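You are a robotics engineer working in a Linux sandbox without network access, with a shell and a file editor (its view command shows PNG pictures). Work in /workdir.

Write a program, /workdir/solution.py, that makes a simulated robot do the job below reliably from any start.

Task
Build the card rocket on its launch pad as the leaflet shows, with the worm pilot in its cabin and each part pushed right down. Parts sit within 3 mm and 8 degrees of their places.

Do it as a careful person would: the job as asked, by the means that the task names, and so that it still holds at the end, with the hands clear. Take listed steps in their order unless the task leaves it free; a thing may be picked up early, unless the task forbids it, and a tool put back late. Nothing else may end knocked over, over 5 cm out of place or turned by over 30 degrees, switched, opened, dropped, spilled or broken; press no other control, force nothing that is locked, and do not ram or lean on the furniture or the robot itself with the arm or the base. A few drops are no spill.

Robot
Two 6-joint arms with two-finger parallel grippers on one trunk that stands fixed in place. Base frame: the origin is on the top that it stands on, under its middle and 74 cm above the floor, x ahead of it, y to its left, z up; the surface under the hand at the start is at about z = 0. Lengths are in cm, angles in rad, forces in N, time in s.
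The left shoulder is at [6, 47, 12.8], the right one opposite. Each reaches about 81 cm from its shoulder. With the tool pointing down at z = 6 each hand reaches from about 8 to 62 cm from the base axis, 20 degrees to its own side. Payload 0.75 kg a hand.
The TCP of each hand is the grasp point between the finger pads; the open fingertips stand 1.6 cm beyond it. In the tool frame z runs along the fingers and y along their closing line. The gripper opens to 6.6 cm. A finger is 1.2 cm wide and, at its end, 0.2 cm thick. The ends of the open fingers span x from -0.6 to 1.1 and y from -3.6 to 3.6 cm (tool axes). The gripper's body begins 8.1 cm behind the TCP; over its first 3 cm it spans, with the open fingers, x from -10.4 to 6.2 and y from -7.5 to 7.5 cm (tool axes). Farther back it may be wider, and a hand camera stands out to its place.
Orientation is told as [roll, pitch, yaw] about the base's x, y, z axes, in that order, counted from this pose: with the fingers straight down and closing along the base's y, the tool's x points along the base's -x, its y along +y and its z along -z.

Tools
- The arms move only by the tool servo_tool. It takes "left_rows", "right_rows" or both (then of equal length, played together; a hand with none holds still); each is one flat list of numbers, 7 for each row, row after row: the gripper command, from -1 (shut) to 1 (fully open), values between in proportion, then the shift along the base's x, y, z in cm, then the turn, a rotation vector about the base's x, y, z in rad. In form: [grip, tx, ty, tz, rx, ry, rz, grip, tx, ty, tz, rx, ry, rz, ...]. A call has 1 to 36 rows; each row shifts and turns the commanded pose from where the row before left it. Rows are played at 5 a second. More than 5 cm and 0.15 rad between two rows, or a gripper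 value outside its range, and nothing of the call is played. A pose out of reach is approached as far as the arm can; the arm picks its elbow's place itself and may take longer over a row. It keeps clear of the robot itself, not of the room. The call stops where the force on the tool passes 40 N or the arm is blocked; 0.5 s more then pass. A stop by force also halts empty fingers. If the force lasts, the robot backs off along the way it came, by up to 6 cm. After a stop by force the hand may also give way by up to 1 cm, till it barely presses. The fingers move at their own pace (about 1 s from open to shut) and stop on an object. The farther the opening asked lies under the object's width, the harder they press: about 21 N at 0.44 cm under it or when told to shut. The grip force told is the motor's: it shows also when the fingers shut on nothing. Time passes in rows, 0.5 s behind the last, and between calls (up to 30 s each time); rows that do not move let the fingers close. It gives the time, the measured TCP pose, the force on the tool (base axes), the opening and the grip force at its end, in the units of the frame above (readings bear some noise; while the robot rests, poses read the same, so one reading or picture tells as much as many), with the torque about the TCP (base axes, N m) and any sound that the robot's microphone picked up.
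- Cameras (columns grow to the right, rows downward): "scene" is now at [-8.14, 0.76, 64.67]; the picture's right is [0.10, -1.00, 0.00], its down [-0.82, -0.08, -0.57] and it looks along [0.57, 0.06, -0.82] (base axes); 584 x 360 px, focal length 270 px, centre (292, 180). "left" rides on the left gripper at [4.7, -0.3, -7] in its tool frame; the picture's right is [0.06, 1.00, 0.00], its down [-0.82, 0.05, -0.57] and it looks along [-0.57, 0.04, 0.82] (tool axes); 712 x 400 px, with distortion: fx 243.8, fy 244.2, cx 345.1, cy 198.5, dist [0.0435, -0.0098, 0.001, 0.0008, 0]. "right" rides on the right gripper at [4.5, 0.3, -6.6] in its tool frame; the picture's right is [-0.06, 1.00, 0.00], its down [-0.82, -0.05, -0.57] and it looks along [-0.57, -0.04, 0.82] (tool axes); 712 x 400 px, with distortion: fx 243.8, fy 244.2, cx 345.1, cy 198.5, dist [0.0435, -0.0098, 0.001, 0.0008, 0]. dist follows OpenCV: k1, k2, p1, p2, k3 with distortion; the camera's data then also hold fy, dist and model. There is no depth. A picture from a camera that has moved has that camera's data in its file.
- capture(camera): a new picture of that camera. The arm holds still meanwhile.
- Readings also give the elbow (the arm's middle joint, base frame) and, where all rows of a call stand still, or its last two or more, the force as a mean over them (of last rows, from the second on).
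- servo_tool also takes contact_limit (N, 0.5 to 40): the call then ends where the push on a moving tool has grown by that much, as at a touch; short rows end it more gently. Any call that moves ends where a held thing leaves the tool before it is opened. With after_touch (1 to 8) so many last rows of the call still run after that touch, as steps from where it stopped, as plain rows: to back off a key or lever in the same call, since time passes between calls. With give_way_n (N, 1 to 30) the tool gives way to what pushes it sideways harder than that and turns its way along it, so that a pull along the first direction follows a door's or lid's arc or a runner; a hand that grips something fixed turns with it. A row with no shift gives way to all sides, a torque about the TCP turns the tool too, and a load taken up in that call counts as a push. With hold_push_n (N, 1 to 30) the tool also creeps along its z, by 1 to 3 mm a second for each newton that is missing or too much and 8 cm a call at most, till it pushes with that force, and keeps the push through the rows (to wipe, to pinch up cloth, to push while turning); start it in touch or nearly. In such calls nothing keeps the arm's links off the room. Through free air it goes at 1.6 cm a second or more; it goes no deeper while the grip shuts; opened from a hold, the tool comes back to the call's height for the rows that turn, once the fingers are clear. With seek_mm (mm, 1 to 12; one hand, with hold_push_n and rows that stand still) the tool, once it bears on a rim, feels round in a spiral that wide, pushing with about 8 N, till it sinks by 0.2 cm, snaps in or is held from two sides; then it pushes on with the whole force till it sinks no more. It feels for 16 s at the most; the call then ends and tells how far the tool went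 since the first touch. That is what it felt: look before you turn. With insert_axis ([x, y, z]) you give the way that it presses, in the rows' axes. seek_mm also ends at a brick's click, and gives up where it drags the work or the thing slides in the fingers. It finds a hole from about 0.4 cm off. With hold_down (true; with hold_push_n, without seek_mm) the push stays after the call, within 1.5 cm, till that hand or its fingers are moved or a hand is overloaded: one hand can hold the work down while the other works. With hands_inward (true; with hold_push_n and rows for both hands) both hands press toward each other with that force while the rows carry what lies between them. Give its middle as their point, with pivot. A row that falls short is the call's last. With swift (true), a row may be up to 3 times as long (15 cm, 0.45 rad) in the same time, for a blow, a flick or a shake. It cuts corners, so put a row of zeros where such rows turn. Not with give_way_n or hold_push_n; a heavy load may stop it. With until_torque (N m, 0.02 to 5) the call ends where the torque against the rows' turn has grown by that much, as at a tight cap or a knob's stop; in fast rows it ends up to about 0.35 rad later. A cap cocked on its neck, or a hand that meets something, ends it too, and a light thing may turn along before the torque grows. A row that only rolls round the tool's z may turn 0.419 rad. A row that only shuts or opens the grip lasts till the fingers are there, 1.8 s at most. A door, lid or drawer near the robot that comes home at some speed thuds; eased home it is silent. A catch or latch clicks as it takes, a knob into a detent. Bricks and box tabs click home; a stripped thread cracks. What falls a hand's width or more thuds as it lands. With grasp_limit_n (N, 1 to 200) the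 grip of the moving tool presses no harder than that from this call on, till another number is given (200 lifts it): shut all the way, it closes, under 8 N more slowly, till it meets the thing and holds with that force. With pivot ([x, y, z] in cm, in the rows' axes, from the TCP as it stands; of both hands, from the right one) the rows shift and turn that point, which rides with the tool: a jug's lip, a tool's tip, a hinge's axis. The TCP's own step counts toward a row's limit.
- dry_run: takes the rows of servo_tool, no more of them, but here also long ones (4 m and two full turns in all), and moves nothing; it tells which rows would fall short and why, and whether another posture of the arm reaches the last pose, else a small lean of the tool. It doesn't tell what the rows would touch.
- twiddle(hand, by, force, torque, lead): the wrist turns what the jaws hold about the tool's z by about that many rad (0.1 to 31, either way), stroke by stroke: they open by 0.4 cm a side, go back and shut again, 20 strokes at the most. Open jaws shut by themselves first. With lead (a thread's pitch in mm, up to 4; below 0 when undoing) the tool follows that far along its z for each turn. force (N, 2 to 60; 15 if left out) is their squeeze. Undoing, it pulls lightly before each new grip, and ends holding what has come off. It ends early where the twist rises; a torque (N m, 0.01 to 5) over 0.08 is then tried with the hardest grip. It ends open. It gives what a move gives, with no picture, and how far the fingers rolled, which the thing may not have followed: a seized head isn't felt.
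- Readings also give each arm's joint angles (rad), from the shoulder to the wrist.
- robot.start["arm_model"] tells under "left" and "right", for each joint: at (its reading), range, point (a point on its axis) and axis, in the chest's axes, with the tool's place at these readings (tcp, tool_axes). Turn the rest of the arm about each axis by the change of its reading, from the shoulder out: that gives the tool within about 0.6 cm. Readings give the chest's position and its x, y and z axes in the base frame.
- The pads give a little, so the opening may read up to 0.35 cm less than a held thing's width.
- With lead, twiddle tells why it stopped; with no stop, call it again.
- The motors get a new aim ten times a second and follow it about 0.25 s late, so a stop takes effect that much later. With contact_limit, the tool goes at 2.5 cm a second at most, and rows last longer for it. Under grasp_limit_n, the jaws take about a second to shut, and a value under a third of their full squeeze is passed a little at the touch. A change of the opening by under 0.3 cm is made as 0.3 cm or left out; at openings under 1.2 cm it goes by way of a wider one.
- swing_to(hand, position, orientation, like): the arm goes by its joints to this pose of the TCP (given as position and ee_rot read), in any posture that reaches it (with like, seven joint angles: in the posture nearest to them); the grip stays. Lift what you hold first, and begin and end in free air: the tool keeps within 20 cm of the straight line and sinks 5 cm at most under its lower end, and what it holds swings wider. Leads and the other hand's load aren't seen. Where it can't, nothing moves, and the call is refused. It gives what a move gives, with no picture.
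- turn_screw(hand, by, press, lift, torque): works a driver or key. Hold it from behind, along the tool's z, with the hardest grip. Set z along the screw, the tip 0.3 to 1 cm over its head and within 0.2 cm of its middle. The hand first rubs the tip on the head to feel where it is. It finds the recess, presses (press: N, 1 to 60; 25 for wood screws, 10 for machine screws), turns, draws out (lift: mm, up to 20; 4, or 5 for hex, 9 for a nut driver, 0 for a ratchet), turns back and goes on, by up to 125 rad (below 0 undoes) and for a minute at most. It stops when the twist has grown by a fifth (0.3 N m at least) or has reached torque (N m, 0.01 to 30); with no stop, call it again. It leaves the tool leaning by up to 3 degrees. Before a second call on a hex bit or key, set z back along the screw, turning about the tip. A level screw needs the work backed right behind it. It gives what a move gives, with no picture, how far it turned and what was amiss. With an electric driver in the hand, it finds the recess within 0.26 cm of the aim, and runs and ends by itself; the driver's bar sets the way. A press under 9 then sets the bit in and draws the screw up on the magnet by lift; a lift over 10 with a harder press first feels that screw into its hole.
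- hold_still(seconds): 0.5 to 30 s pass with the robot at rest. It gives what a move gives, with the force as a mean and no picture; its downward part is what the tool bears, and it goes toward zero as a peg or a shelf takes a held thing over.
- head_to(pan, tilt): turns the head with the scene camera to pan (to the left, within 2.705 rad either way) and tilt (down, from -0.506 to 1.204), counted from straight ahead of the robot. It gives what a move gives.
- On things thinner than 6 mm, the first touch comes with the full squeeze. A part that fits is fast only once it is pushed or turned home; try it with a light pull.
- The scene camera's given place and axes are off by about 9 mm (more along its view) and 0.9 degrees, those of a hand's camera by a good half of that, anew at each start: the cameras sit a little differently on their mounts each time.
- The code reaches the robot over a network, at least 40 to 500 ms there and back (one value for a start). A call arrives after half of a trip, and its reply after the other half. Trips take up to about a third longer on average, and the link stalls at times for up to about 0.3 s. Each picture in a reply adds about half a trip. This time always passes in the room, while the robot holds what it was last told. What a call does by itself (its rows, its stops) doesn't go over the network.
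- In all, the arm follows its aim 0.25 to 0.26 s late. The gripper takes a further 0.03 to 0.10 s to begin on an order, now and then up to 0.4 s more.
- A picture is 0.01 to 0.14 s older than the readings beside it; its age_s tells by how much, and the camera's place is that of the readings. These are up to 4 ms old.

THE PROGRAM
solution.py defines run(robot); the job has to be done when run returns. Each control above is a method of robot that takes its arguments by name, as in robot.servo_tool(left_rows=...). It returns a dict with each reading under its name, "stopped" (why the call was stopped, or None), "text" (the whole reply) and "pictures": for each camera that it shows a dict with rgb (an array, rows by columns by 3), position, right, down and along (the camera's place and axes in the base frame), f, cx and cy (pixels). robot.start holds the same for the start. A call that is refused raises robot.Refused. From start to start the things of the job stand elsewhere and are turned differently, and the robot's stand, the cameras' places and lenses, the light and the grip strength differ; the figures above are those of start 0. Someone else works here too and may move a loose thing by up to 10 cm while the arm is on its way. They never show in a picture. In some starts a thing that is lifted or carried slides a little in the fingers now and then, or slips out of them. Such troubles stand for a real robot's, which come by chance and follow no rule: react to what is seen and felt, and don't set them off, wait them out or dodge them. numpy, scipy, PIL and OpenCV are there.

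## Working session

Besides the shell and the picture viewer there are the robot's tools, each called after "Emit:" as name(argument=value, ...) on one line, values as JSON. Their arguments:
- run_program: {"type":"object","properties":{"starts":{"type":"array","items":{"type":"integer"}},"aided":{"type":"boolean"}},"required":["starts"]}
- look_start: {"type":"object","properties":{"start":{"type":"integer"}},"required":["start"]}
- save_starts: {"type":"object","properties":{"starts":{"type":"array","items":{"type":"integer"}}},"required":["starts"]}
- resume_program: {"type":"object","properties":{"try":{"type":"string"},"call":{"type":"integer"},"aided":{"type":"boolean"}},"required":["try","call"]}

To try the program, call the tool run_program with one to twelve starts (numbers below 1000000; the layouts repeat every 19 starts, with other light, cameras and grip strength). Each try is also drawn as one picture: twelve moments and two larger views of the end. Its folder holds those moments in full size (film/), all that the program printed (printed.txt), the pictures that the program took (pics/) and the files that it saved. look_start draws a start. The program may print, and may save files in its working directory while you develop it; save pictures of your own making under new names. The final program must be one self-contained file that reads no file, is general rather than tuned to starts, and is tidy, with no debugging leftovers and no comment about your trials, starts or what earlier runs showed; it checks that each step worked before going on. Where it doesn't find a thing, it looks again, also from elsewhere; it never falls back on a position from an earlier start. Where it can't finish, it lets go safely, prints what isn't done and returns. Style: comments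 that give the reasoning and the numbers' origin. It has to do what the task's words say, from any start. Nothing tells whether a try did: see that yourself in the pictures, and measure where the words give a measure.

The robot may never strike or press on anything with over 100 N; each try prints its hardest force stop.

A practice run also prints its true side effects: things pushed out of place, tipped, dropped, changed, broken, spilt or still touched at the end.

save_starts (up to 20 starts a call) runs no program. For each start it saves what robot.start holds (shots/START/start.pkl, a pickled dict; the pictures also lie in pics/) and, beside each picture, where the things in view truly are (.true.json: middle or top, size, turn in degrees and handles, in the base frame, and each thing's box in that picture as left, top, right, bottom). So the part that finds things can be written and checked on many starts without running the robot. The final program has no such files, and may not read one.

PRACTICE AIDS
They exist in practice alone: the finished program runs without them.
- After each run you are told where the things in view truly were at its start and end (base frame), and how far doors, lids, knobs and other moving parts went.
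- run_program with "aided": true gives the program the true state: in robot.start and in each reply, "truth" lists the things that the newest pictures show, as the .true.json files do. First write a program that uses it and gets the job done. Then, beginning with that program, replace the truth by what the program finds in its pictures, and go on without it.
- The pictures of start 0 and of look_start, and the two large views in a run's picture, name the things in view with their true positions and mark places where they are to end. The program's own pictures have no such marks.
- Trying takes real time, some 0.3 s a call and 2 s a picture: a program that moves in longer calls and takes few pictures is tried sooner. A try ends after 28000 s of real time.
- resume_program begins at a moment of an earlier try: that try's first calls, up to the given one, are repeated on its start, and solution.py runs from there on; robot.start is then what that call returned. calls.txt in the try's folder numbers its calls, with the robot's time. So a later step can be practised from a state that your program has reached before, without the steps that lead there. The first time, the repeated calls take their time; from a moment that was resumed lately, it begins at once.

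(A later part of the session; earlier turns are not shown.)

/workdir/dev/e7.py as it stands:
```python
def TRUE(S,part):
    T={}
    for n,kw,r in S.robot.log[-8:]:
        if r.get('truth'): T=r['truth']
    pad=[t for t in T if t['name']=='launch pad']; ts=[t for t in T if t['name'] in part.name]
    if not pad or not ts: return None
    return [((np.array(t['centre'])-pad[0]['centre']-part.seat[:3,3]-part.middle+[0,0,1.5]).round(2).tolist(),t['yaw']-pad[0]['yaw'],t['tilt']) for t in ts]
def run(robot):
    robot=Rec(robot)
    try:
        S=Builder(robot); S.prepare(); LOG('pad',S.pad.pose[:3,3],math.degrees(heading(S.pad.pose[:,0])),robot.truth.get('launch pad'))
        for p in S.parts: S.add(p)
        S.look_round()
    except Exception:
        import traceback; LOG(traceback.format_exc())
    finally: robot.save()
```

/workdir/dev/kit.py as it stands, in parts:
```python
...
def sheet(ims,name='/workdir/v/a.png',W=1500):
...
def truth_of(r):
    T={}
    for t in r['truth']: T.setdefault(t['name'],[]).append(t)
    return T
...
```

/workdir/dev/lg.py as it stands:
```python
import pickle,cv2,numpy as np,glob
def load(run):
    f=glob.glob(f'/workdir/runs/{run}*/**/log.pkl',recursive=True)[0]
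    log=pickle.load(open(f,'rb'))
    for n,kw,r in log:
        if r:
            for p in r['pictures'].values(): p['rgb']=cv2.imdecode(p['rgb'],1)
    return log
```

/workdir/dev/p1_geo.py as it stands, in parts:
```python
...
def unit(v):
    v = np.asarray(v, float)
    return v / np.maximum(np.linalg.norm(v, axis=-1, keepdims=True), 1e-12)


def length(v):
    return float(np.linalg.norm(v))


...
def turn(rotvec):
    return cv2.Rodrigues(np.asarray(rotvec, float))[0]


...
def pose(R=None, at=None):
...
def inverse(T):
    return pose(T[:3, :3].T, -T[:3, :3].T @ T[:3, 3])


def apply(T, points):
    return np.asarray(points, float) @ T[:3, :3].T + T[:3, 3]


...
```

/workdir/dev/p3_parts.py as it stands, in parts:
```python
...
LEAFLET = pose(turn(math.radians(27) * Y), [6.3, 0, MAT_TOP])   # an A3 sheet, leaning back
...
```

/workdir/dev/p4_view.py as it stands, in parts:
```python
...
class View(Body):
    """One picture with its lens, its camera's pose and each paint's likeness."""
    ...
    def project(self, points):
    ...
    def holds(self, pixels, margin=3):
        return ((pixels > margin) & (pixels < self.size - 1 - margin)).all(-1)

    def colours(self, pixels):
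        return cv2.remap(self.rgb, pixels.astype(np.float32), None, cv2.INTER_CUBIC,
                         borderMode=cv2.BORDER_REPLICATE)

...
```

Emit:
run_program(starts=[0,3], aided=true)

```text
start 0: the program ran to its end; ended at 774 s after 516 calls; force stops 0; side effects: none; picture: runs/015_start0/film.png
truly, at the start (base frame, cm): launch pad middle [33.6, -0.2, 2.4], turned -89.0 degrees; fin card middle [20.0, 7.6, 3.6], turned -89.0 degrees; fin card middle [20.3, -8.4, 3.6], turned -89.0 degrees; slit tube middle [28.9, 25.3, 4.0], turned 72.0 degrees; cabin deck middle [43.2, -14.8, 2.7], turned -12.0 degrees; worm pilot middle [23.5, -16.3, 3.4], turned -116.0 degrees; cabin tube middle [37.4, 16.4, 4.1], turned 19.0 degrees; nose cone middle [32.4, -21.4, 4.2], turned -157.0 degrees; rocket project board middle [41.1, -0.1, 1.2], turned -89.0 degrees; rocket leaflet middle [57.0, 0.2, 14.2], turned -89.0 degrees
truly, at the end (base frame, cm): launch pad middle [33.6, -0.2, 2.4], turned -89.0 degrees; fin card middle [33.5, -0.2, 5.4], turned -89.0 degrees; fin card middle [33.5, -0.2, 5.4], turned -179.0 degrees; slit tube middle [33.5, -0.2, 8.4], turned 91.0 degrees; cabin deck middle [33.4, -0.2, 12.3], turned 20.0 degrees; worm pilot middle [33.5, -0.2, 15.5], turned -86.0 degrees; cabin tube middle [33.4, -0.2, 16.2], turned 3.0 degrees; nose cone middle [33.4, -0.3, 21.5], turned -156.0 degrees; blue tape gun middle [31.3, 67.7, 2.9], turned 5.0 degrees; rocket project board middle [41.1, -0.1, 1.2], turned -89.0 degrees

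start 3: the program ran to its end; ended at 608 s after 484 calls; force stops 0; side effects: none; picture: runs/015_start3/film.png
truly, at the start (base frame, cm): launch pad middle [29.8, -9.0, 2.4], turned -93.0 degrees; fin card middle [16.7, -0.4, 3.6], turned -93.0 degrees; fin card middle [16.0, -16.4, 3.6], turned -93.0 degrees; slit tube middle [33.9, 20.6, 2.4], turned 176.0 degrees; cabin deck middle [32.8, -29.4, 2.7], turned -179.0 degrees; worm pilot middle [18.9, -28.2, 3.4], turned -41.0 degrees; cabin tube middle [34.9, 5.9, 4.1], turned -115.0 degrees; nose cone middle [25.4, -31.3, 4.2], turned 33.0 degrees; rocket project board middle [37.3, -9.3, 1.2], turned -93.0 degrees; rocket leaflet middle [53.2, -10.0, 14.2], turned -93.0 degrees
truly, at the end (base frame, cm): launch pad middle [29.8, -8.9, 2.4], turned -93.0 degrees; fin card middle [29.8, -8.9, 5.4], turned -93.0 degrees; fin card middle [29.8, -8.9, 5.4], turned 177.0 degrees; slit tube middle [29.7, -9.0, 8.4], turned -3.0 degrees; cabin deck middle [29.7, -9.0, 12.3], turned -151.0 degrees; worm pilot middle [29.8, -9.0, 15.5], turned -105.0 degrees; cabin tube middle [29.7, -9.0, 16.2], turned -93.0 degrees; nose cone middle [29.7, -9.0, 21.5], turned 35.0 degrees; rocket project board middle [37.3, -9.3, 1.2], turned -93.0 degrees; rocket leaflet middle [53.2, -10.0, 14.2], turned -93.0 degrees; blue tape gun middle [26.3, 62.7, 2.9], turned 5.0 degrees
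```

```bash
cd /workdir/runs; for s in 0 3; do echo == $s; grep -v -E "spot|sight|trail|fingers|there" 015_start$s/out.txt | head -70; done | cut -c1-260
```

```text
== 0
[42] calib 14 [0.058 0.068 0.069 0.005 0.005 0.003] [0.027 0.028 0.035 0.002 0.002 0.001]
[42] left [-0.008  0.422 -0.242 -0.11   1.233 -3.113] [ 0.008  0.203  0.182 -0.007  0.002  0.   ]
[42] right [-0.356  0.083  0.163  0.634  0.916  2.891] [ 0.185  0.303 -1.601  0.002  0.002  0.002]
[42] head 0.981 0.807 [-1.06  -0.25   0.765  0.003  0.011  0.007]
[42] grain [ 20.473 143.717]
[42] pad [33.403 -0.207  0.9  ] 90.896 {'name': 'launch pad', 'centre': [33.6, -0.2, 2.4], 'size': [15.0, 15.0, 3.0], 'yaw': -89.0, 'tilt': 0, 'foot_top_z': [0.9, 3.9]}
[46] inspect red fin card 0.975 [19.831  7.583  3.674] 0.244
[48] inspect red fin card 0.951 [19.802  7.588  3.697] 0.521
[48] plan red fin card left 0.165 room 1.228 take [-0.005 -0.195 -0.981] put [ 0.003 -0.199 -0.98 ] [-0.015  0.98  -0.199] 68 9
[51] hover 0.645 [-0.031 -0.045  0.028 -0.001 -0.004 -0.002]
[58] took [ 0.021  0.041 -0.124] 0.25
[67] measure 0.96/380 0.96/191 0.96/380 0.96/191 0.98/126 0.79/125 pad [-0.03  -0.087 -0.043  0.001  0.004 -0.001] part [-0.035 -0.151 -0.07  -0.004  0.013 -0.002] side [ 0.04  -0.138 -0.043  0.003  0.003  0.001]
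[67] off [ 0.328  0.388  3.08  -0.006  0.011  0.001]
[73] settled [-0.072 -0.08   0.1  ]
[75] measure 0.95/393 0.96/179 0.95/393 0.96/179 0.93/123 0.85/119 pad [-0.     0.015  0.016  0.    -0.     0.   ] part [ 0.018 -0.113  0.045 -0.005  0.006 -0.003] side [ 0.023 -0.14  -0.046  0.002  0.002  0.001]
[75] off [-0.053  0.025  2.756  0.001  0.008 -0.001]
[81] settled [-0.089  0.272 -0.241]
[83] measure 0.94/402 0.94/175 0.94/402 0.94/175 0.95/134 0.75/115 pad [-0.007 -0.006 -0.001  0.    -0.002  0.   ] part [ 0.134 -0.024 -0.063  0.006 -0.018  0.005] side [-0.005 -0.147 -0.094  0.003 -0.     0.001]
[83] off [-0.082  0.072  1.941  0.005 -0.018  0.002]
[89] settled [ 0.104 -0.191  0.274]
[90] push 0 [ 0.149  0.085  2.6   -0.001 -0.005  0.007] [-1.3  4.6  0.2]
[91] push 2 [ 0.174 -0.018  2.589 -0.004 -0.008  0.003] [ 1.7 -1.5  2.1]
[92] push 4 [-0.017  0.275  2.007  0.01  -0.    -0.002] [ 1.9 -1.6  3.8]
[93] push 4 [ 0.007  0.3    1.669  0.015  0.    -0.002] [-3.4  4.8  1.2]
[94] push 4 [-0.046  0.062  1.302  0.004 -0.005 -0.003] [ 2.8 -7.5  5.8]
[95] push 4 [-0.038  0.061  1.21  -0.002 -0.009 -0.002] [ 4.4 -9.7 12.9]
[96] push 4 [-0.047  0.06   1.201 -0.002 -0.008 -0.002] [-1.6 -0.5  5.7]
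[97] push 6 [-0.056  0.068  1.201 -0.002 -0.008 -0.003] [-0.8 -2.4  9.7]
[98] push 8 [-0.057  0.073  1.191  0.001 -0.007 -0.005] [-4.4  2.5  6.1]
[99] push 10 [-0.055  0.077  1.19   0.002 -0.009 -0.006] [-1.7 -2.6 10.5]
[100] push 12 [-0.077  0.085  1.142  0.007 -0.015 -0.01 ] [ 2.2 -8.2 14.4]
[105] measure 0.85/337 0.97/207 0.85/337 0.97/207 0.66/124 0.83/84 pad [ 0.044  0.095  0.029 -0.001  0.001  0.   ] part [ 0.046 -0.072 -0.263 -0.008  0.01   0.008] side [ 0.074 -0.1   -0.035  0.003  0.002  0.002]
[105] placed red fin card 0.731 [-0.001 -0.05   0.861 -0.    -0.005 -0.002] [([0.0, -0.1, 0.9], 0.0, 1), ([-13.3, -8.3, -0.9], 0.0, 0)]
[111] inspect orange fin card 0.857 [20.033 -8.382  3.681] 0.451
[113] inspect orange fin card 0.86 [20.013 -8.381  3.684] 0.24
[113] plan orange fin card right 0.091 room 1.628 take [-0.004  0.195 -0.981] put [ 0.196  0.004 -0.981] [-0.981 -0.015 -0.196] 71 3
[116] hover 0.914 [-0.035 -0.018  0.045 -0.003 -0.005 -0.001]
[124] took [-0.087  0.055  0.093] 0.27
[133] measure 0.96/279 0.93/210 0.91/74 0.82/65 0.90/124 0.78/112 pad [ 0.007  0.006  0.023 -0.002 -0.002 -0.001] part [ 0.111 -0.092 -0.012 -0.005 -0.008 -0.001] side [ 0.039 -0.016 -0.075 -0.003 -0.001 -0.   ]
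[133] off [ 0.17   0.358  6.394 -0.029 -0.03  -0.004]
[139] settled [-0.108 -0.056 -0.206]
[141] measure 0.99/273 0.93/204 0.96/74 0.83/53 0.95/124 0.81/107 pad [-0.014  0.004 -0.047  0.     0.003  0.002] part [ 0.047 -0.016 -0.004  0.001 -0.001  0.   ] side [ 0.056 -0.05  -0.087 -0.002  0.002  0.001]
[141] off [ 0.175 -0.012  5.642  0.001  0.006  0.005]
[147] settled [0.105 0.057 0.169]
[149] measure 0.96/273 0.93/199 0.92/85 0.84/51 0.88/127 0.81/116 pad [ 0.009 -0.001  0.025  0.001 -0.001 -0.001] part [ 0.044 -0.012 -0.01  -0.    -0.004  0.001] side [ 0.054 -0.045 -0.047 -0.002  0.    -0.001]
[149] off [-0.101 -0.03   5.159 -0.006 -0.01   0.007]
[155] settled [0.    0.218 0.187]
[156] push 0 [-0.025 -0.017  5.641  0.     0.001 -0.005] [ 0.8 -0.4  1.3]
[157] push 2 [-0.153 -0.077  4.902 -0.004  0.004  0.001] [3.8 6.  1.9]
[158] push 2 [-0.285 -0.083  4.334 -0.004  0.006  0.001] [1.8 4.8 4.3]
[159] push 2 [-0.276 -0.057  4.014 -0.002  0.006  0.003] [2.7 4.5 2.1]
[160] push 2 [-0.255 -0.02   3.784  0.     0.004  0.002] [1.5 4.1 2.3]
[161] push 2 [-0.276 -0.079  3.573 -0.002  0.006  0.004] [2.1 4.6 2.3]
[162] push 2 [-0.305 -0.061  3.326 -0.001  0.006  0.002] [1.8 3.3 2.6]
[163] push 2 [-0.195 -0.024  3.291  0.002  0.     0.001] [3.8 4.8 9. ]
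[164] push 4 [-0.164 -0.024  3.28   0.01   0.004 -0.002] [ 3.1  5.1 11.4]
[165] push 6 [-0.335 -0.037  3.234  0.009  0.012 -0.003] [-1.3 -2.7  9.1]
[166] push 8 [-0.465  0.     3.185  0.012  0.019 -0.003] [1.5 1.4 9. ]
[167] push 10 [-0.624 -0.026  3.149  0.01   0.024 -0.003] [ 0.2  0.3 10. ]
[168] push 12 [-0.958 -0.01   2.913  0.008  0.036 -0.003] [ 0.8  1.1 12.1]
[169] push 12 [-1.219 -0.049  2.279  0.001  0.044  0.001] [-0.8  3.3 13.8]
[170] push 12 [-1.134 -0.014  2.217  0.004  0.04  -0.003] [-0.4  3.3 16.7]
[175] measure 0.95/141 0.94/181 0.78/59 0.67/49 0.66/113 0.22/123 pad [-0.056 -0.047  0.007  0.001 -0.003  0.002] part [ 0.57   0.108 -0.058  0.048 -0.116 -0.005] side [-0.03  -0.123 -0.078 -0.001 -0.002  0.001]
[175] placed orange fin card 0.432 [-0.753  0.129  2.171 -0.127 -0.081  3.129] [([-0.1, -0.1, 0.9], 0.0, 4), ([-0.8, -0.1, 2.7], -91.0, 20)]
[181] inspect slit tube 0.95 [28.702 25.31   4.092] 12.412
[183] inspect slit tube 0.925 [28.678 25.29   4.123] 12.293
[183] spin slit tube 52.426 [ 10.  15.  52.  39.   9.  -0.   4.   0.   1.  -1.  -0.  -2. -13. -19. -10. -16.]
[183] plan slit tube left 0.088 room 4.772 take [ 0.025 -0.306 -0.952] put [ 0.058 -0.081 -0.995] [-0.576  0.811 -0.099] 1020 1
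[186] hover 0.92 [ 0.021 -0.066 -0.042 -0.001  0.007  0.028]
[194] took [ 0.169 -0.019  0.057] 4.54
== 3
[42] calib 14 [0.086 0.099 0.092 0.008 0.006 0.003] [0.032 0.045 0.038 0.002 0.003 0.002]
[42] left [ 1.383  0.341  0.197 -3.073  0.243  1.928] [-0.126  0.548 -0.606 -0.     0.017  0.009]
[42] right [-0.975 -0.019  0.096  2.257  2.447  0.631] [ 0.101 -0.34   0.557  0.001 -0.004  0.005]
[42] head 0.979 0.848 [-0.548  0.845  0.872  0.004  0.007 -0.015]
[42] grain [ 27.552 114.778]
[42] pad [29.118 -8.873  0.9  ] 86.939 {'name': 'launch pad', 'centre': [29.8, -9.0, 2.4], 'size': [15.0, 15.0, 3.0], 'yaw': -93.0, 'tilt': 0, 'foot_top_z': [0.9, 3.9]}
[46] inspect red fin card 0.979 [15.977 -0.202  3.644] 0.992
[48] inspect red fin card 0.875 [16.004 -0.178  3.626] 0.548
[48] plan red fin card right 0.159 room 1.272 take [ 0.001  0.091 -0.996] put [ 0.005  0.1   -0.995] [-0.053 -0.994 -0.1  ] 72 7
[51] hover 0.752 [-0.057 -0.043  0.094 -0.002 -0.001 -0.001]
[54] took [ 0.039  0.001 -0.06 ] 0.26
[63] measure 0.99/331 0.82/200 0.99/331 0.82/200 0.95/138 0.60/52 pad [-0.034  0.054 -0.081 -0.001  0.001 -0.001] part [-0.007  0.096 -0.32   0.023 -0.003 -0.003] side [-0.032  0.051 -0.057  0.002 -0.002  0.001]
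[63] off [-0.168  0.069  4.783  0.052  0.002 -0.004]
[67] settled [ 0.034 -0.008  0.039]
[69] measure 0.98/345 0.83/182 0.98/345 0.83/182 0.90/139 0.57/63 pad [-0.006  0.011  0.065  0.    -0.     0.001] part [-0.024  0.048 -0.006  0.007  0.004 -0.   ] side [-0.063  0.059  0.032  0.003 -0.003  0.002]
[69] off [ 0.     0.009  2.686 -0.005  0.008  0.001]
[75] settled [0.082 0.017 0.052]
[77] measure 0.98/352 0.80/176 0.98/352 0.80/176 0.78/139 0.71/62 pad [-0.001  0.018 -0.024 -0.    -0.     0.   ] part [-0.021  0.01   0.036 -0.017  0.003  0.   ] side [-0.076  0.086 -0.013  0.002 -0.004  0.003]
[77] off [-0.075 -0.013  2.318 -0.025  0.004  0.001]
[83] settled [-0.168 -0.14  -0.253]
[84] push 0 [ 0.062  0.085  2.079  0.003  0.004 -0.001] [1.8 0.9 3.1]
[85] push 0 [ 0.121  0.114  1.983  0.007  0.001 -0.002] [0.3 0.2 2.9]
[86] push 0 [ 0.071  0.096  1.893  0.007  0.002 -0.001] [0.7 1.6 4.2]
[87] push 0 [ 0.071  0.066  1.824  0.007  0.002 -0.002] [1.1 1.6 3.1]
[88] push 2 [ 0.124  0.039  1.742  0.005 -0.003 -0.004] [ 1.9  1.  13.3]
[89] push 2 [ 0.083  0.018  1.694  0.004 -0.002 -0.003] [-0.2 -1.3 10.1]
[90] push 4 [ 0.044 -0.127  1.395  0.001 -0.001  0.001] [ 0.4 -1.4  8.2]
[91] push 4 [ 0.053 -0.161  1.294  0.001 -0.002  0.   ] [ 1.1  1.6 17. ]
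[92] push 4 [ 0.055 -0.165  1.282 -0.001 -0.006 -0.001] [-3.1 -6.1 11.1]
[93] push 6 [ 0.046 -0.156  1.273 -0.001 -0.006  0.002] [-2.6 -3.9 12.5]
[94] push 8 [ 0.037 -0.156  1.263 -0.001 -0.005  0.002] [ 1.2 -1.1 17. ]
[95] push 10 [ 0.025 -0.142  1.192 -0.001 -0.006 -0.001] [ 3.1  2.1 18.2]
[96] push 12 [ 0.02  -0.139  1.15   0.    -0.007  0.004] [-0.7 -3.1 16.6]
[101] measure 0.93/356 0.73/178 0.93/356 0.73/178 0.79/136 0.50/74 pad [0.018 0.006 0.038 0.001 0.002 0.   ] part [-0.036 -0.106  0.028  0.001  0.003 -0.005] side [-0.066  0.042  0.049  0.003 -0.003  0.001]
[101] placed red fin card 0.69 [ 0.004 -0.264  1.16  -0.001 -0.007 -0.002] [([0.1, 0.0, 0.9], 0.0, 0), ([-13.8, -7.4, -0.9], 0.0, 0)]
[107] inspect orange fin card 0.882 [ 15.198 -16.248   3.613] 0.182
[109] inspect orange fin card 0.844 [ 15.261 -16.234   3.523] 0.8
[109] plan orange fin card right 0.086 room 1.672 take [-0.008  0.101 -0.995] put [ 0.097 -0.005 -0.995] [-0.994  0.052 -0.097] 86 2
[112] hover 0.95 [-0.004  0.022  0.146  0.    -0.013  0.001]
[115] took [-0.052  0.042  0.073] 0.27
[124] measure 0.98/289 0.97/194 0.81/81 0.66/70 0.86/145 0.86/117 pad [-0.038 -0.1   -0.004 -0.001 -0.001 -0.   ] part [-0.108 -0.046 -0.105 -0.003  0.005 -0.002] side [-0.078  0.089 -0.049 -0.001 -0.001 -0.003]
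[124] off [ 0.214  0.207  6.795 -0.025 -0.01  -0.006]
[130] settled [ 0.031 -0.016 -0.229]
[132] measure 0.99/287 0.98/196 0.76/82 0.51/53 0.86/150 0.69/118 pad [ 0.015  0.    -0.024 -0.    -0.001 -0.   ] part [-0.066  0.011 -0.14  -0.    -0.003  0.001] side [-0.056  0.081 -0.085 -0.001 -0.002 -0.002]
[132] off [-0.036 -0.021  5.651 -0.001 -0.     0.004]
[136] settled [-0.016  0.006  0.059]
[138] measure 0.92/289 0.97/201 0.65/84 0.44/50 0.85/149 0.70/115 pad [ 0.031  0.006  0.01   0.003 -0.001  0.001] part [ 0.114  0.023 -0.007 -0.002 -0.001  0.   ] side [-0.052  0.04  -0.04   0.002 -0.002 -0.001]
[138] off [ 0.051 -0.052  5.235  0.004 -0.003 -0.004]
[144] settled [0.055 0.057 0.122]
[145] push 0 [0.002 0.027 5.201 0.003 0.001 0.003] [-3.8 -7.2 -1.5]
[146] push 2 [ 0.065  0.126  5.178  0.008 -0.002  0.003] [0.8 1.5 3.2]
[147] push 4 [ 0.008 -0.085  4.814 -0.002  0.001  0.003] [0.2 1.1 3.3]
[148] push 4 [-0.195 -0.169  4.352 -0.009  0.014  0.002] [1.  1.8 2.7]
[149] push 4 [-0.159 -0.155  3.922 -0.006  0.01   0.001] [0.7 0.7 3.6]
[150] push 4 [-0.163 -0.149  3.653 -0.004  0.008  0.002] [0.8 2.1 4.7]
[151] push 4 [-0.112 -0.098  3.305 -0.005  0.009  0.001] [0.8 1.6 4.2]
[152] push 4 [-0.126 -0.118  2.971 -0.002  0.006  0.002] [1.6 5.8 6.2]
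[153] push 4 [-0.157 -0.118  2.692 -0.003  0.007 -0.   ] [0.1 1.8 4.5]
[154] push 4 [-0.174 -0.138  2.444 -0.003  0.007 -0.001] [0.7 2.1 3.4]
[155] push 4 [-0.154 -0.112  2.343 -0.003  0.006  0.001] [ 1.2  3.  13.2]
[156] push 4 [-0.139 -0.09   2.329 -0.001  0.005  0.001] [ 1.3  3.1 14.7]
[157] push 6 [-0.131 -0.082  2.32   0.002  0.004  0.002] [ 3.2  4.6 17.4]
[158] push 8 [-0.148 -0.075  2.314  0.008  0.001  0.002] [ 4.   5.  19.3]
[159] push 10 [-0.164 -0.071  2.312  0.009  0.001 -0.001] [ 4.8  6.3 19.3]
[160] push 12 [-0.178 -0.08   2.304  0.009  0.003 -0.001] [ 4.6  8.  19.7]
[165] measure 0.99/165 0.96/197 0.75/81 0.65/43 0.72/123 0.33/138 pad [ 0.037 -0.027  0.015 -0.001 -0.001 -0.   ] part [ 0.047  0.231 -0.527  0.047 -0.005  0.002] side [-0.015  0.052 -0.084  0.001 -0.003 -0.001]
[165] placed orange fin card 0.51 [-0.174  0.18   1.791  0.006  0.083 -3.138] [([0.0, -0.1, 0.9], 0.0, 1), ([0.0, 0.0, 0.9], 270.0, 1)]
[171] inspect slit tube 0.975 [33.486 20.62   2.247] 89.258
[173] inspect slit tube 0.905 [33.39  20.58   2.316] 90.073
[173] spin slit tube 103.177 [103.  64.  19. -31.  -5.  -2.  -5.  -5.  -2.   3.  -5.   2.   4. -17.  27.  49.]
```

View /workdir/runs/015_start0/film.png

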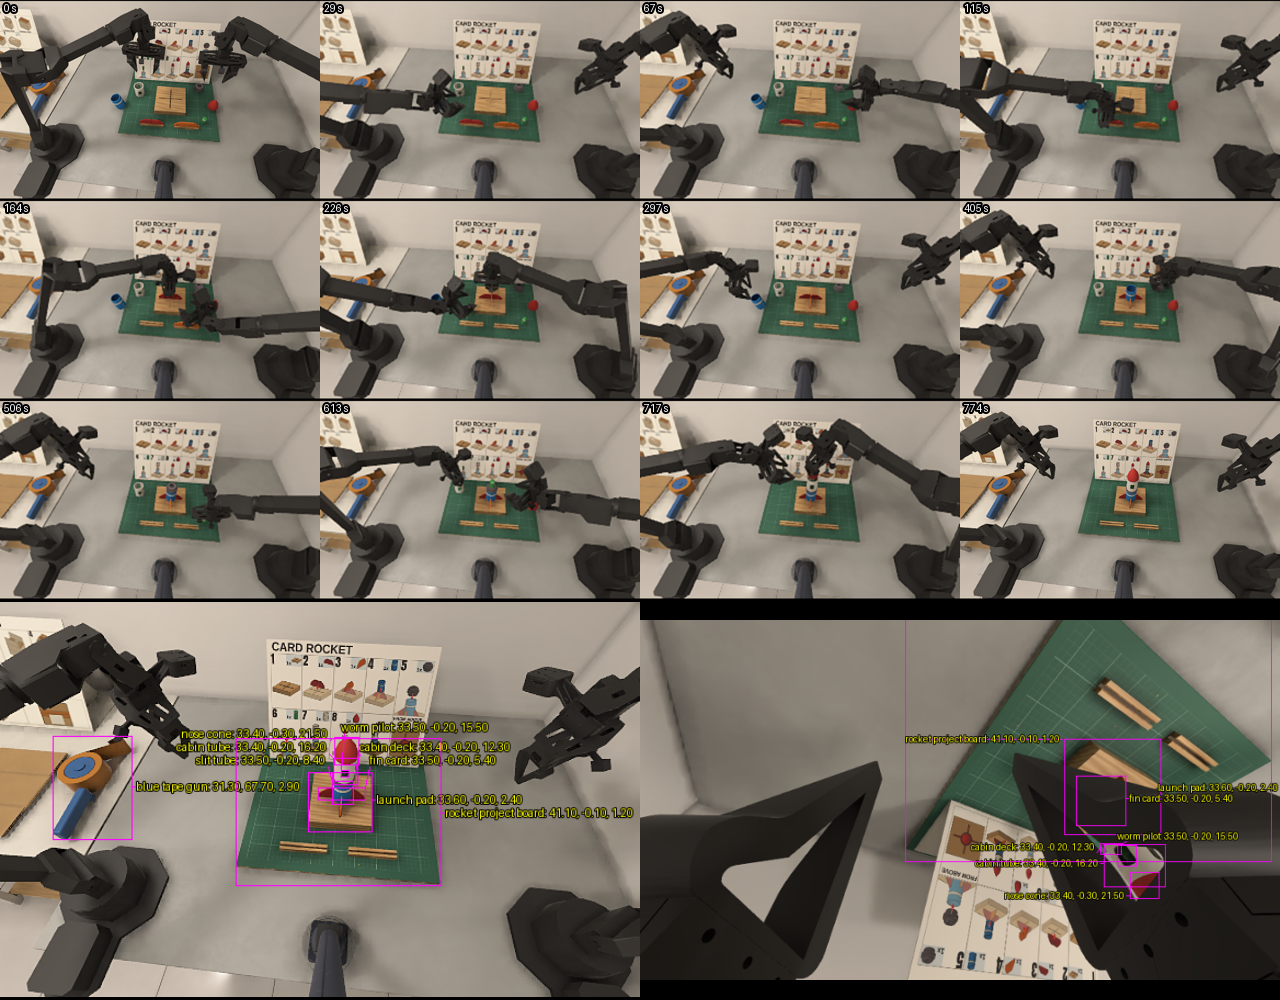

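```bash
cd /workdir/runs
for s in 0; do echo == $s; grep -v -E "spot|sight|trail|fingers|there" 015_start$s/out.txt | tail -n +71 | awk '!/ measure| settled| off /' ; done | cut -c1-170; cat 015_start0/printed.txt | tail -3
```

```text
== 0
[197] in hand 0.802 [-0.008  0.101  0.078 -0.02  -0.013 -0.019] 4.54
[201] in hand 0.766 [-0.207 -0.143 -0.302  0.027 -0.015  0.02 ] 4.54
[226] push 0 [-0.045 -0.107  2.735  0.005 -0.    -0.001] [-3.2  6.5 -1.9]
[227] push 0 [-0.059 -0.107  2.253  0.006 -0.    -0.001] [ 3.5 -4.2  3.5]
[228] push 0 [-0.129 -0.085  1.465  0.005  0.008 -0.001] [ 4.  -6.6  3. ]
[229] push 0 [-0.045 -0.057  0.883 -0.001  0.005 -0.   ] [ 5.4 -7.7 10.1]
[230] push 0 [-0.022 -0.061  0.872 -0.008 -0.     0.   ] [-0.3 -1.8  6.7]
[231] push 2 [-0.012 -0.051  0.881 -0.008 -0.001  0.   ] [-5.3  7.5  3.7]
[232] push 4 [-0.032  0.051  0.862 -0.005 -0.001 -0.001] [-4.8  7.6  4.4]
[233] push 6 [-0.038  0.054  0.864 -0.004 -0.001 -0.001] [ 2.3 -4.9 12.5]
[234] push 8 [-0.039  0.055  0.844 -0.003 -0.005 -0.001] [ 3.7 -4.9 14.9]
[235] push 10 [-0.118  0.132  0.703 -0.001 -0.002 -0.002] [-3.4  6.   9.8]
[236] push 10 [-0.138  0.141  0.694  0.001 -0.    -0.002] [-4.   6.3  9.4]
[237] push 12 [-0.221  0.229  0.059  0.003  0.006  0.004] [ 4.9 -6.3 15.6]
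[238] push 12 [-0.211  0.228  0.048  0.003  0.006  0.004] [-1.8  3.5 13.5]
[243] placed slit tube 0.842 [-0.057  0.068  0.902  0.009 -0.001  3.14 ] [([-0.1, 0.0, 0.9], 180.0, 0)]
[249] inspect cabin deck 0.92 [ 42.966 -14.918   2.627] 0.454
[251] inspect cabin deck 0.853 [ 42.875 -14.909   2.697] 0.166
[251] plan cabin deck right 0.002 room 2.066 take [ 0.175  0.094 -0.98 ] put [ 0.105  0.169 -0.98 ] [-0.526 -0.827 -0.199] 2783 1
[254] hover 0.925 [ 0.077  0.011 -0.128 -0.004 -0.009 -0.   ]
[262] took [-0.173  0.074 -0.074] 5.08
[265] in hand 0.806 [-0.018  0.016 -0.021 -0.01  -0.002  0.002] 5.08
[269] in hand 0.723 [ 0.032  0.013 -0.011 -0.004  0.014  0.001] 5.08
[294] push 0 [0.107 0.139 1.973 0.005 0.005 0.003] [0.5 3.2 3.5]
[295] push 0 [ 0.219  0.109  1.812  0.003 -0.002  0.004] [1.6 2.4 3.4]
[296] push 0 [ 0.301  0.01   1.488 -0.003 -0.008  0.005] [2.2 3.7 2.7]
[297] push 0 [ 0.239  0.024  1.16  -0.003 -0.008  0.006] [2.  2.9 3.2]
[298] push 0 [ 0.094  0.076  0.949 -0.    -0.     0.006] [1.4 2.  2.6]
[299] push 0 [ 0.118  0.131  0.911  0.005 -0.003  0.006] [ 3.6  6.4 10.9]
[300] push 2 [ 0.104  0.094  0.899  0.013 -0.005  0.006] [ 4.4  9.  12.3]
[301] push 4 [ 0.089 -0.022  0.889  0.007 -0.004  0.006] [-0.3 -0.8  7.8]
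[302] push 6 [ 0.068 -0.063  0.882  0.006 -0.003  0.006] [ 4.2  6.1 13.9]
[303] push 8 [ 0.048 -0.074  0.871  0.006 -0.003  0.006] [ 4.4  6.8 15. ]
[304] push 10 [-0.033 -0.124  0.784  0.003  0.002  0.005] [ 5.8  7.7 16.1]
[305] push 10 [-0.096 -0.191  0.593  0.001  0.004  0.006] [ 4.8  9.1 15.2]
[306] push 10 [-0.085 -0.198  0.514  0.     0.004  0.005] [ 4.1  7.  15.3]
[307] push 12 [-0.108 -0.27   0.385 -0.003  0.007  0.004] [-0.1 -1.1 11.8]
[308] push 12 [-0.135 -0.283  0.315 -0.005  0.008  0.003] [ 1.5  3.2 15.3]
[313] placed cabin deck 0.941 [ 0.009  0.012  0.875  0.006  0.005 -1.052] [([-0.1, -0.1, 0.85], 107.0, 0)]
[319] inspect worm pilot 0.877 [ 22.88  -16.319   3.75 ] 2.77
[321] inspect worm pilot 0.852 [ 23.205 -16.239   3.426] 0.15
[321] spin worm pilot 25.708 [  7.  10.  11.  21.  26.  16.  11.   7.  -2.   1.  -3.  -2.  -9.  -7. -12. -17. -17. -16. -13. -14. -12. -10. -12.  -9.  -7.  -5.  -7.  -2. 
[321] plan worm pilot right 0.093 room 1.625 take [ 0.197  0.038 -0.98 ] put [ 0.162  0.119 -0.98 ] [-0.79  -0.579 -0.201] 291 10
[324] hover 0.839 [ 0.016 -0.036  0.035 -0.006  0.001 -0.057]
[332] took [ 0.015 -0.13  -0.012] 1.99
[335] in hand 0.789 [-0.031 -0.     0.06   0.011  0.002  0.022] 1.99
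[339] in hand 0.61 [ 0.02  -0.001 -0.05   0.    -0.002  0.021] 1.99
[364] push 0 [-0.043 -0.019  1.136 -0.012  0.003  0.002] [5.4 9.8 7.7]
[365] push 0 [ 0.027  0.021  0.993 -0.002 -0.003  0.   ] [ 4.7  8.3 11.6]
[366] push 0 [ 0.015 -0.009  0.813  0.005  0.001 -0.001] [ 6.   9.2 11.3]
[367] push 0 [ 0.028  0.022  0.801  0.006 -0.001 -0.001] [ 3.4  6.2 11.7]
[368] push 2 [ 0.017  0.009  0.738  0.005 -0.001 -0.001] [ 5.1  7.1 12.5]
[369] push 4 [-0.004  0.003  0.701  0.005  0.001 -0.002] [ 4.4  6.6 11. ]
[370] push 6 [-0.034 -0.008  0.642  0.005  0.003 -0.003] [-2.2 -5.1  5.9]
[371] push 8 [-0.117 -0.054  0.227  0.002  0.011 -0.003] [ 3.5  5.5 12.1]
[372] push 8 [-0.204 -0.032 -0.053  0.006  0.013 -0.002] [ 4.   8.6 19. ]
[373] push 8 [-0.206 -0.036 -0.053  0.007  0.012 -0.002] [-0.1  0.5 14.5]
[374] push 10 [-0.237 -0.037 -0.064  0.007  0.011 -0.001] [-0.7 -1.  13.5]
[375] push 12 [-0.259 -0.154 -0.073  0.007  0.01  -0.002] [-1.5 -3.1 12.9]
[380] placed worm pilot 0.293 [-0.192 -0.083  0.34  -0.072 -0.02  -0.025] [([-0.1, 0.0, 1.3], 3.0, 0)]
[386] inspect cabin tube 0.985 [37.1   16.409  4.093] 0.218
[388] inspect cabin tube 0.948 [37.116 16.371  4.149] 0.318
[388] spin cabin tube 85.176 [ 14.  24.  50.  85.  49.  15.   2. -14. -16. -28. -25. -18. -49. -37.  -2.   9.]
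[388] plan cabin tube left 0.029 room 5.436 take [ 0.184 -0.225 -0.957] put [ 0.115 -0.264 -0.958] [-0.374  0.881 -0.288] 668 1
[391] hover 0.958 [ 0.03  -0.024 -0.03  -0.002 -0.     0.018]
[397] took [-0.021 -0.003 -0.026] 4.58
[400] in hand 0.861 [-0.05   0.044  0.356 -0.005  0.015 -0.001] 4.58
[404] in hand 0.853 [ 0.001 -0.006  0.005  0.001  0.     0.001] 4.58
[429] push 0 [-0.011  0.021  1.416 -0.003 -0.005  0.006] [ 3.2 -5.4 10.1]
[430] push 0 [-0.042 -0.029  1.405 -0.005 -0.004 -0.   ] [ 0.8 -1.7  7.3]
[431] push 2 [-0.08  -0.051  1.306 -0.005 -0.001 -0.002] [-4.1  7.7  1.6]
[432] push 2 [-0.058  0.009  0.937  0.001  0.001 -0.001] [ 3.4 -3.8  8.3]
[433] push 2 [-0.017  0.02   0.667  0.001  0.001 -0.001] [ 0.6 -2.   8.6]
[434] push 2 [ 0.145 -0.073  0.455 -0.004 -0.005  0.001] [ 5.  -6.7 13.9]
[435] push 2 [ 0.143 -0.05   0.194 -0.003 -0.004  0.002] [ 3.  -3.2 10.2]
[436] push 2 [ 0.145 -0.054  0.158 -0.003 -0.004  0.002] [ 3.6 -4.  13.3]
[437] push 4 [ 0.127 -0.035 -0.155 -0.001 -0.003  0.002] [1.7 0.7 9.9]
[438] push 4 [ 0.101  0.003 -0.213  0.001 -0.002  0.001] [ 5.6 -5.5 14.3]
[439] push 6 [ 0.035  0.098 -0.359  0.006  0.001  0.   ] [ 1.5  2.7 10. ]
[440] push 6 [ 0.024  0.101 -0.371  0.006  0.001  0.   ] [0.6 2.5 9.8]
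[441] push 8 [-0.069  0.173 -0.655  0.011  0.006 -0.001] [ 4.3 -2.6 12.1]
[442] push 8 [-0.099  0.244 -0.861  0.021  0.006  0.   ] [-2.4  6.3  6. ]
[447] placed cabin tube 0.455 [ 0.139  0.31  -1.205  0.018  0.068 -1.575] [([-0.1, 0.0, 0.9], 91.0, 0)]
[453] inspect nose cone 0.984 [ 32.078 -21.424   4.231] 0.601
[455] inspect nose cone 0.968 [ 32.048 -21.425   4.26 ] 0.53
[455] plan nose cone right 0.036 room 2.117 take [ 0.153  0.256 -0.955] put [ 0.143  0.264 -0.954] [-0.467 -0.832 -0.301] 1993 1
[458] hover 0.943 [-0.007  0.01  -0.079 -0.003  0.006 -0.   ]
[466] took [ 0.008 -0.17   0.049] 4.62
[469] in hand 0.937 [-0.072 -0.011  0.092  0.002  0.034 -0.001] 4.62
[473] in hand 0.929 [-0.01   0.007  0.009 -0.003 -0.011  0.001] 4.62
[495] push 0 [-0.051  0.164  1.71   0.003 -0.004 -0.002] [1.  1.7 3.3]
[496] push 2 [-0.061  0.056  1.282 -0.006 -0.001  0.005] [0.  1.3 2.8]
[497] push 2 [-0.068  0.05   0.694 -0.01   0.003  0.006] [1.4 2.9 4.5]
[498] push 2 [ 0.046  0.13   0.639  0.002 -0.004  0.004] [ 4.9  6.4 15.1]
[499] push 4 [ 0.006  0.06   0.627  0.006 -0.006  0.004] [ 0.1 -2.6  8.8]
[500] push 6 [-0.015 -0.017  0.49   0.002 -0.003 -0.001] [ 5.6  8.1 17. ]
[501] push 6 [-0.047 -0.029  0.379  0.003 -0.001 -0.003] [ 2.7  4.8 13.9]
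[502] push 6 [-0.056 -0.086  0.254  0.002  0.002 -0.003] [ 4.4  9.1 16.5]
[503] push 6 [-0.065 -0.085  0.254  0.002  0.002 -0.003] [ 2.6  5.1 13.4]
[504] push 8 [-0.149 -0.279 -0.163 -0.008  0.005  0.   ] [ 3.2  3.3 10.8]
[505] push 8 [-0.14  -0.288 -0.247 -0.009  0.005  0.001] [ 4.9  4.1 12.5]
[506] push 8 [-0.16  -0.305 -0.255 -0.009  0.005  0.001] [ 1.9  2.2 11.9]
[507] push 10 [-0.169 -0.299 -0.355 -0.009  0.005 -0.002] [ 2.6  3.  14.3]
[508] push 10 [-0.193 -0.327 -0.384 -0.011  0.006 -0.003] [ 0.1 -3.6 10.1]
[509] push 12 [-0.219 -0.369 -0.434 -0.014  0.006 -0.002] [ 1.4  0.7 13.4]
[514] placed nose cone 0.749 [ 0.042 -0.16   0.799 -0.012 -0.009  2.593] [([-0.2, -0.1, 0.9], -67.0, 0)]
```

```bash
cd /workdir/dev; cat > t42.py <<'E'
from kit import *
log=load('015_start0')
r=log[0][2]
T=truth_of(log[3][2]); b=T['rocket project board'][0]; board=pose(turn(math.radians(b['yaw']+90)*Z),b['centre'][:2]+[0])
best=[]
for i,(n,kw,r) in enumerate(log):
    if n=='capture' and kw['camera']!='scene':
        v=View(r['pictures'][kw['camera']]); L=board@LEAFLET
        c=apply(inverse(v.pose),apply(L,[1,-5,7])); 
        if c[2]>5 and v.holds(v.project(c),30): best.append((length(c),i,v.project(c)))
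print(sorted(best,key=first)[:8])
E
python3 t42.py; ls /workdir/v | head -60; ls /workdir/runs
```

```text
[(19.34749487800547, 264, array([408.678, 301.677])), (21.128551574907497, 253, array([404.847, 283.265])), (22.033973317884225, 30, array([36.953, 78.832])), (22.07710384398033, 250, array([312.751, 258.413])), (23.173721313182117, 81, array([636.84, 238.09])), (23.302824548075396, 65, array([617.409, 228.101])), (23.3073914762847, 64, array([617.232, 228.224])), (23.38441311534963, 73, array([627.431, 229.283]))]
a.png
c0.png
c10.png
c17.png
c3.png
cal.pkl
m0.png
m1.png
002_start0
003_start0
004_start0
005_start0
006_start0
006_start16
006_start6
007_start0
008_start0
009_start0
010_start0
011_start0
012_start0
013_start0
013_start10
013_start16
013_start17
013_start3
013_start8
014_start0
014_start16
014_start3
015_start0
015_start3
```

```bash
cd /workdir/dev; cat > t42.py <<'E'
from kit import *
log=load('015_start0')
ims=[]
def pic(i):
    r=log[i][2]; return list(r['pictures'].values())[0]['rgb'][::-1,::-1,::-1]
caps=[i for i,(n,kw,r) in enumerate(log) if n=='capture']
for i in (250,21+0):
    i=min(caps,key=lambda k:abs(k-i)); ims.append(cv2.resize(pic(i),None,fx=1.05,fy=1.05))
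for i in (242,513):
    a=pic(i)[120:400,216:496]; ims.append(cv2.resize(a,None,fx=2.6,fy=2.6,interpolation=cv2.INTER_CUBIC))
sheet(ims)
E
python3 t42.py; ls ../runs/002_start0/pics ../runs/003_start0/pics | head -40
```

```text
../runs/002_start0/pics:
000_left.json
000_left.png
000_right.json
000_right.png
000_scene.json
000_scene.png
004_left.json
004_left.png
006_left.json
006_left.png
009_left.json
009_left.png
011_left.json
011_left.png
014_left.json
014_left.png
016_left.json
016_left.png
020_scene.json
020_scene.png

../runs/003_start0/pics:
000_left.json
000_left.png
000_right.json
000_right.png
000_scene.json
000_scene.png
004_left.json
004_left.png
006_left.json
006_left.png
008_left.json
008_left.png
011_left.json
011_left.png
013_left.json
013_left.png
015_left.json
```

View /workdir/v/a.png

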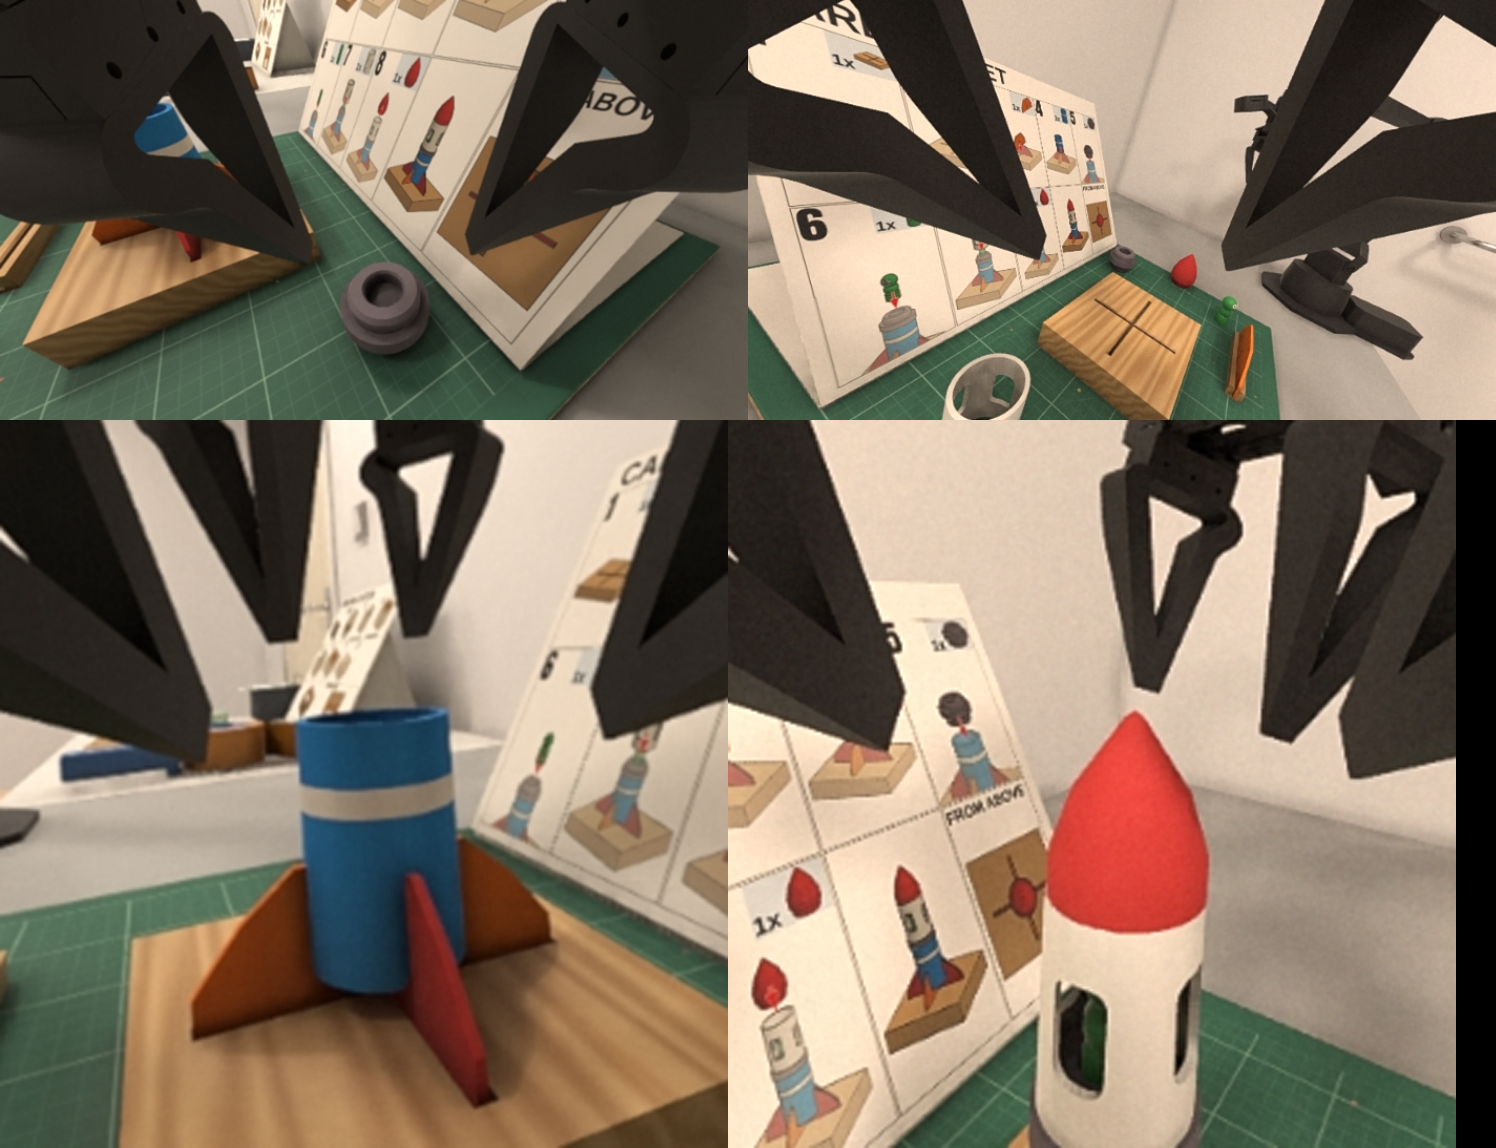

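```bash
cd /workdir/dev; cat > t42.py <<'E'
from kit import *
board=pose(turn(math.radians(1)*Z),[41.1,-0.1,0]); L=board@LEAFLET
c=[]
for f in glob.glob('/workdir/runs/*start0/pics/*.json'):
    if 'scene' in f or 'true' in f: continue
    d=json.load(open(f)); 
    try: R=np.column_stack([d[k] for k in ('right','down','along')])
    except KeyError: continue
    p=R.T@(apply(L,[1,-8.4,6])-d['position']); e=unit(np.array(d['position'])-apply(L,[1,-8.4,6]))@-L[:3,0]
    if p[2]>4 and abs(p[0]/p[2])<1.1 and -0.7<p[1]/p[2]<0.05: c.append((length(p)/max(e,.01)**.7,f,d))
c.sort(key=first); ims=[]
for k,f,d in c[:6]:
    d['rgb']=cv2.imread(f[:-5]+'.png')[...,::-1]; v=View(d)
    g=np.stack(np.meshgrid(1,np.arange(0,-18,-0.036),np.arange(15,-1,-0.036),indexing='ij'),-1)[0].transpose(1,0,2)
    im=v.colours(v.project(apply(inverse(v.pose)@L,g))); ims.append(np.clip(im,0,255).astype(np.uint8)[...,::-1]); print(k,f)
sheet(ims)
E
python3 t42.py
```

```text
17.080291889162456 /workdir/runs/003_start0/pics/013_left.json
22.459501512748872 /workdir/runs/006_start0/pics/153_right.json
22.766182368972245 /workdir/runs/006_start0/pics/157_right.json
22.893158082285535 /workdir/runs/003_start0/pics/015_left.json
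22.896914924419704 /workdir/runs/006_start0/pics/150_right.json
23.315545570274637 /workdir/runs/006_start0/pics/159_right.json
```

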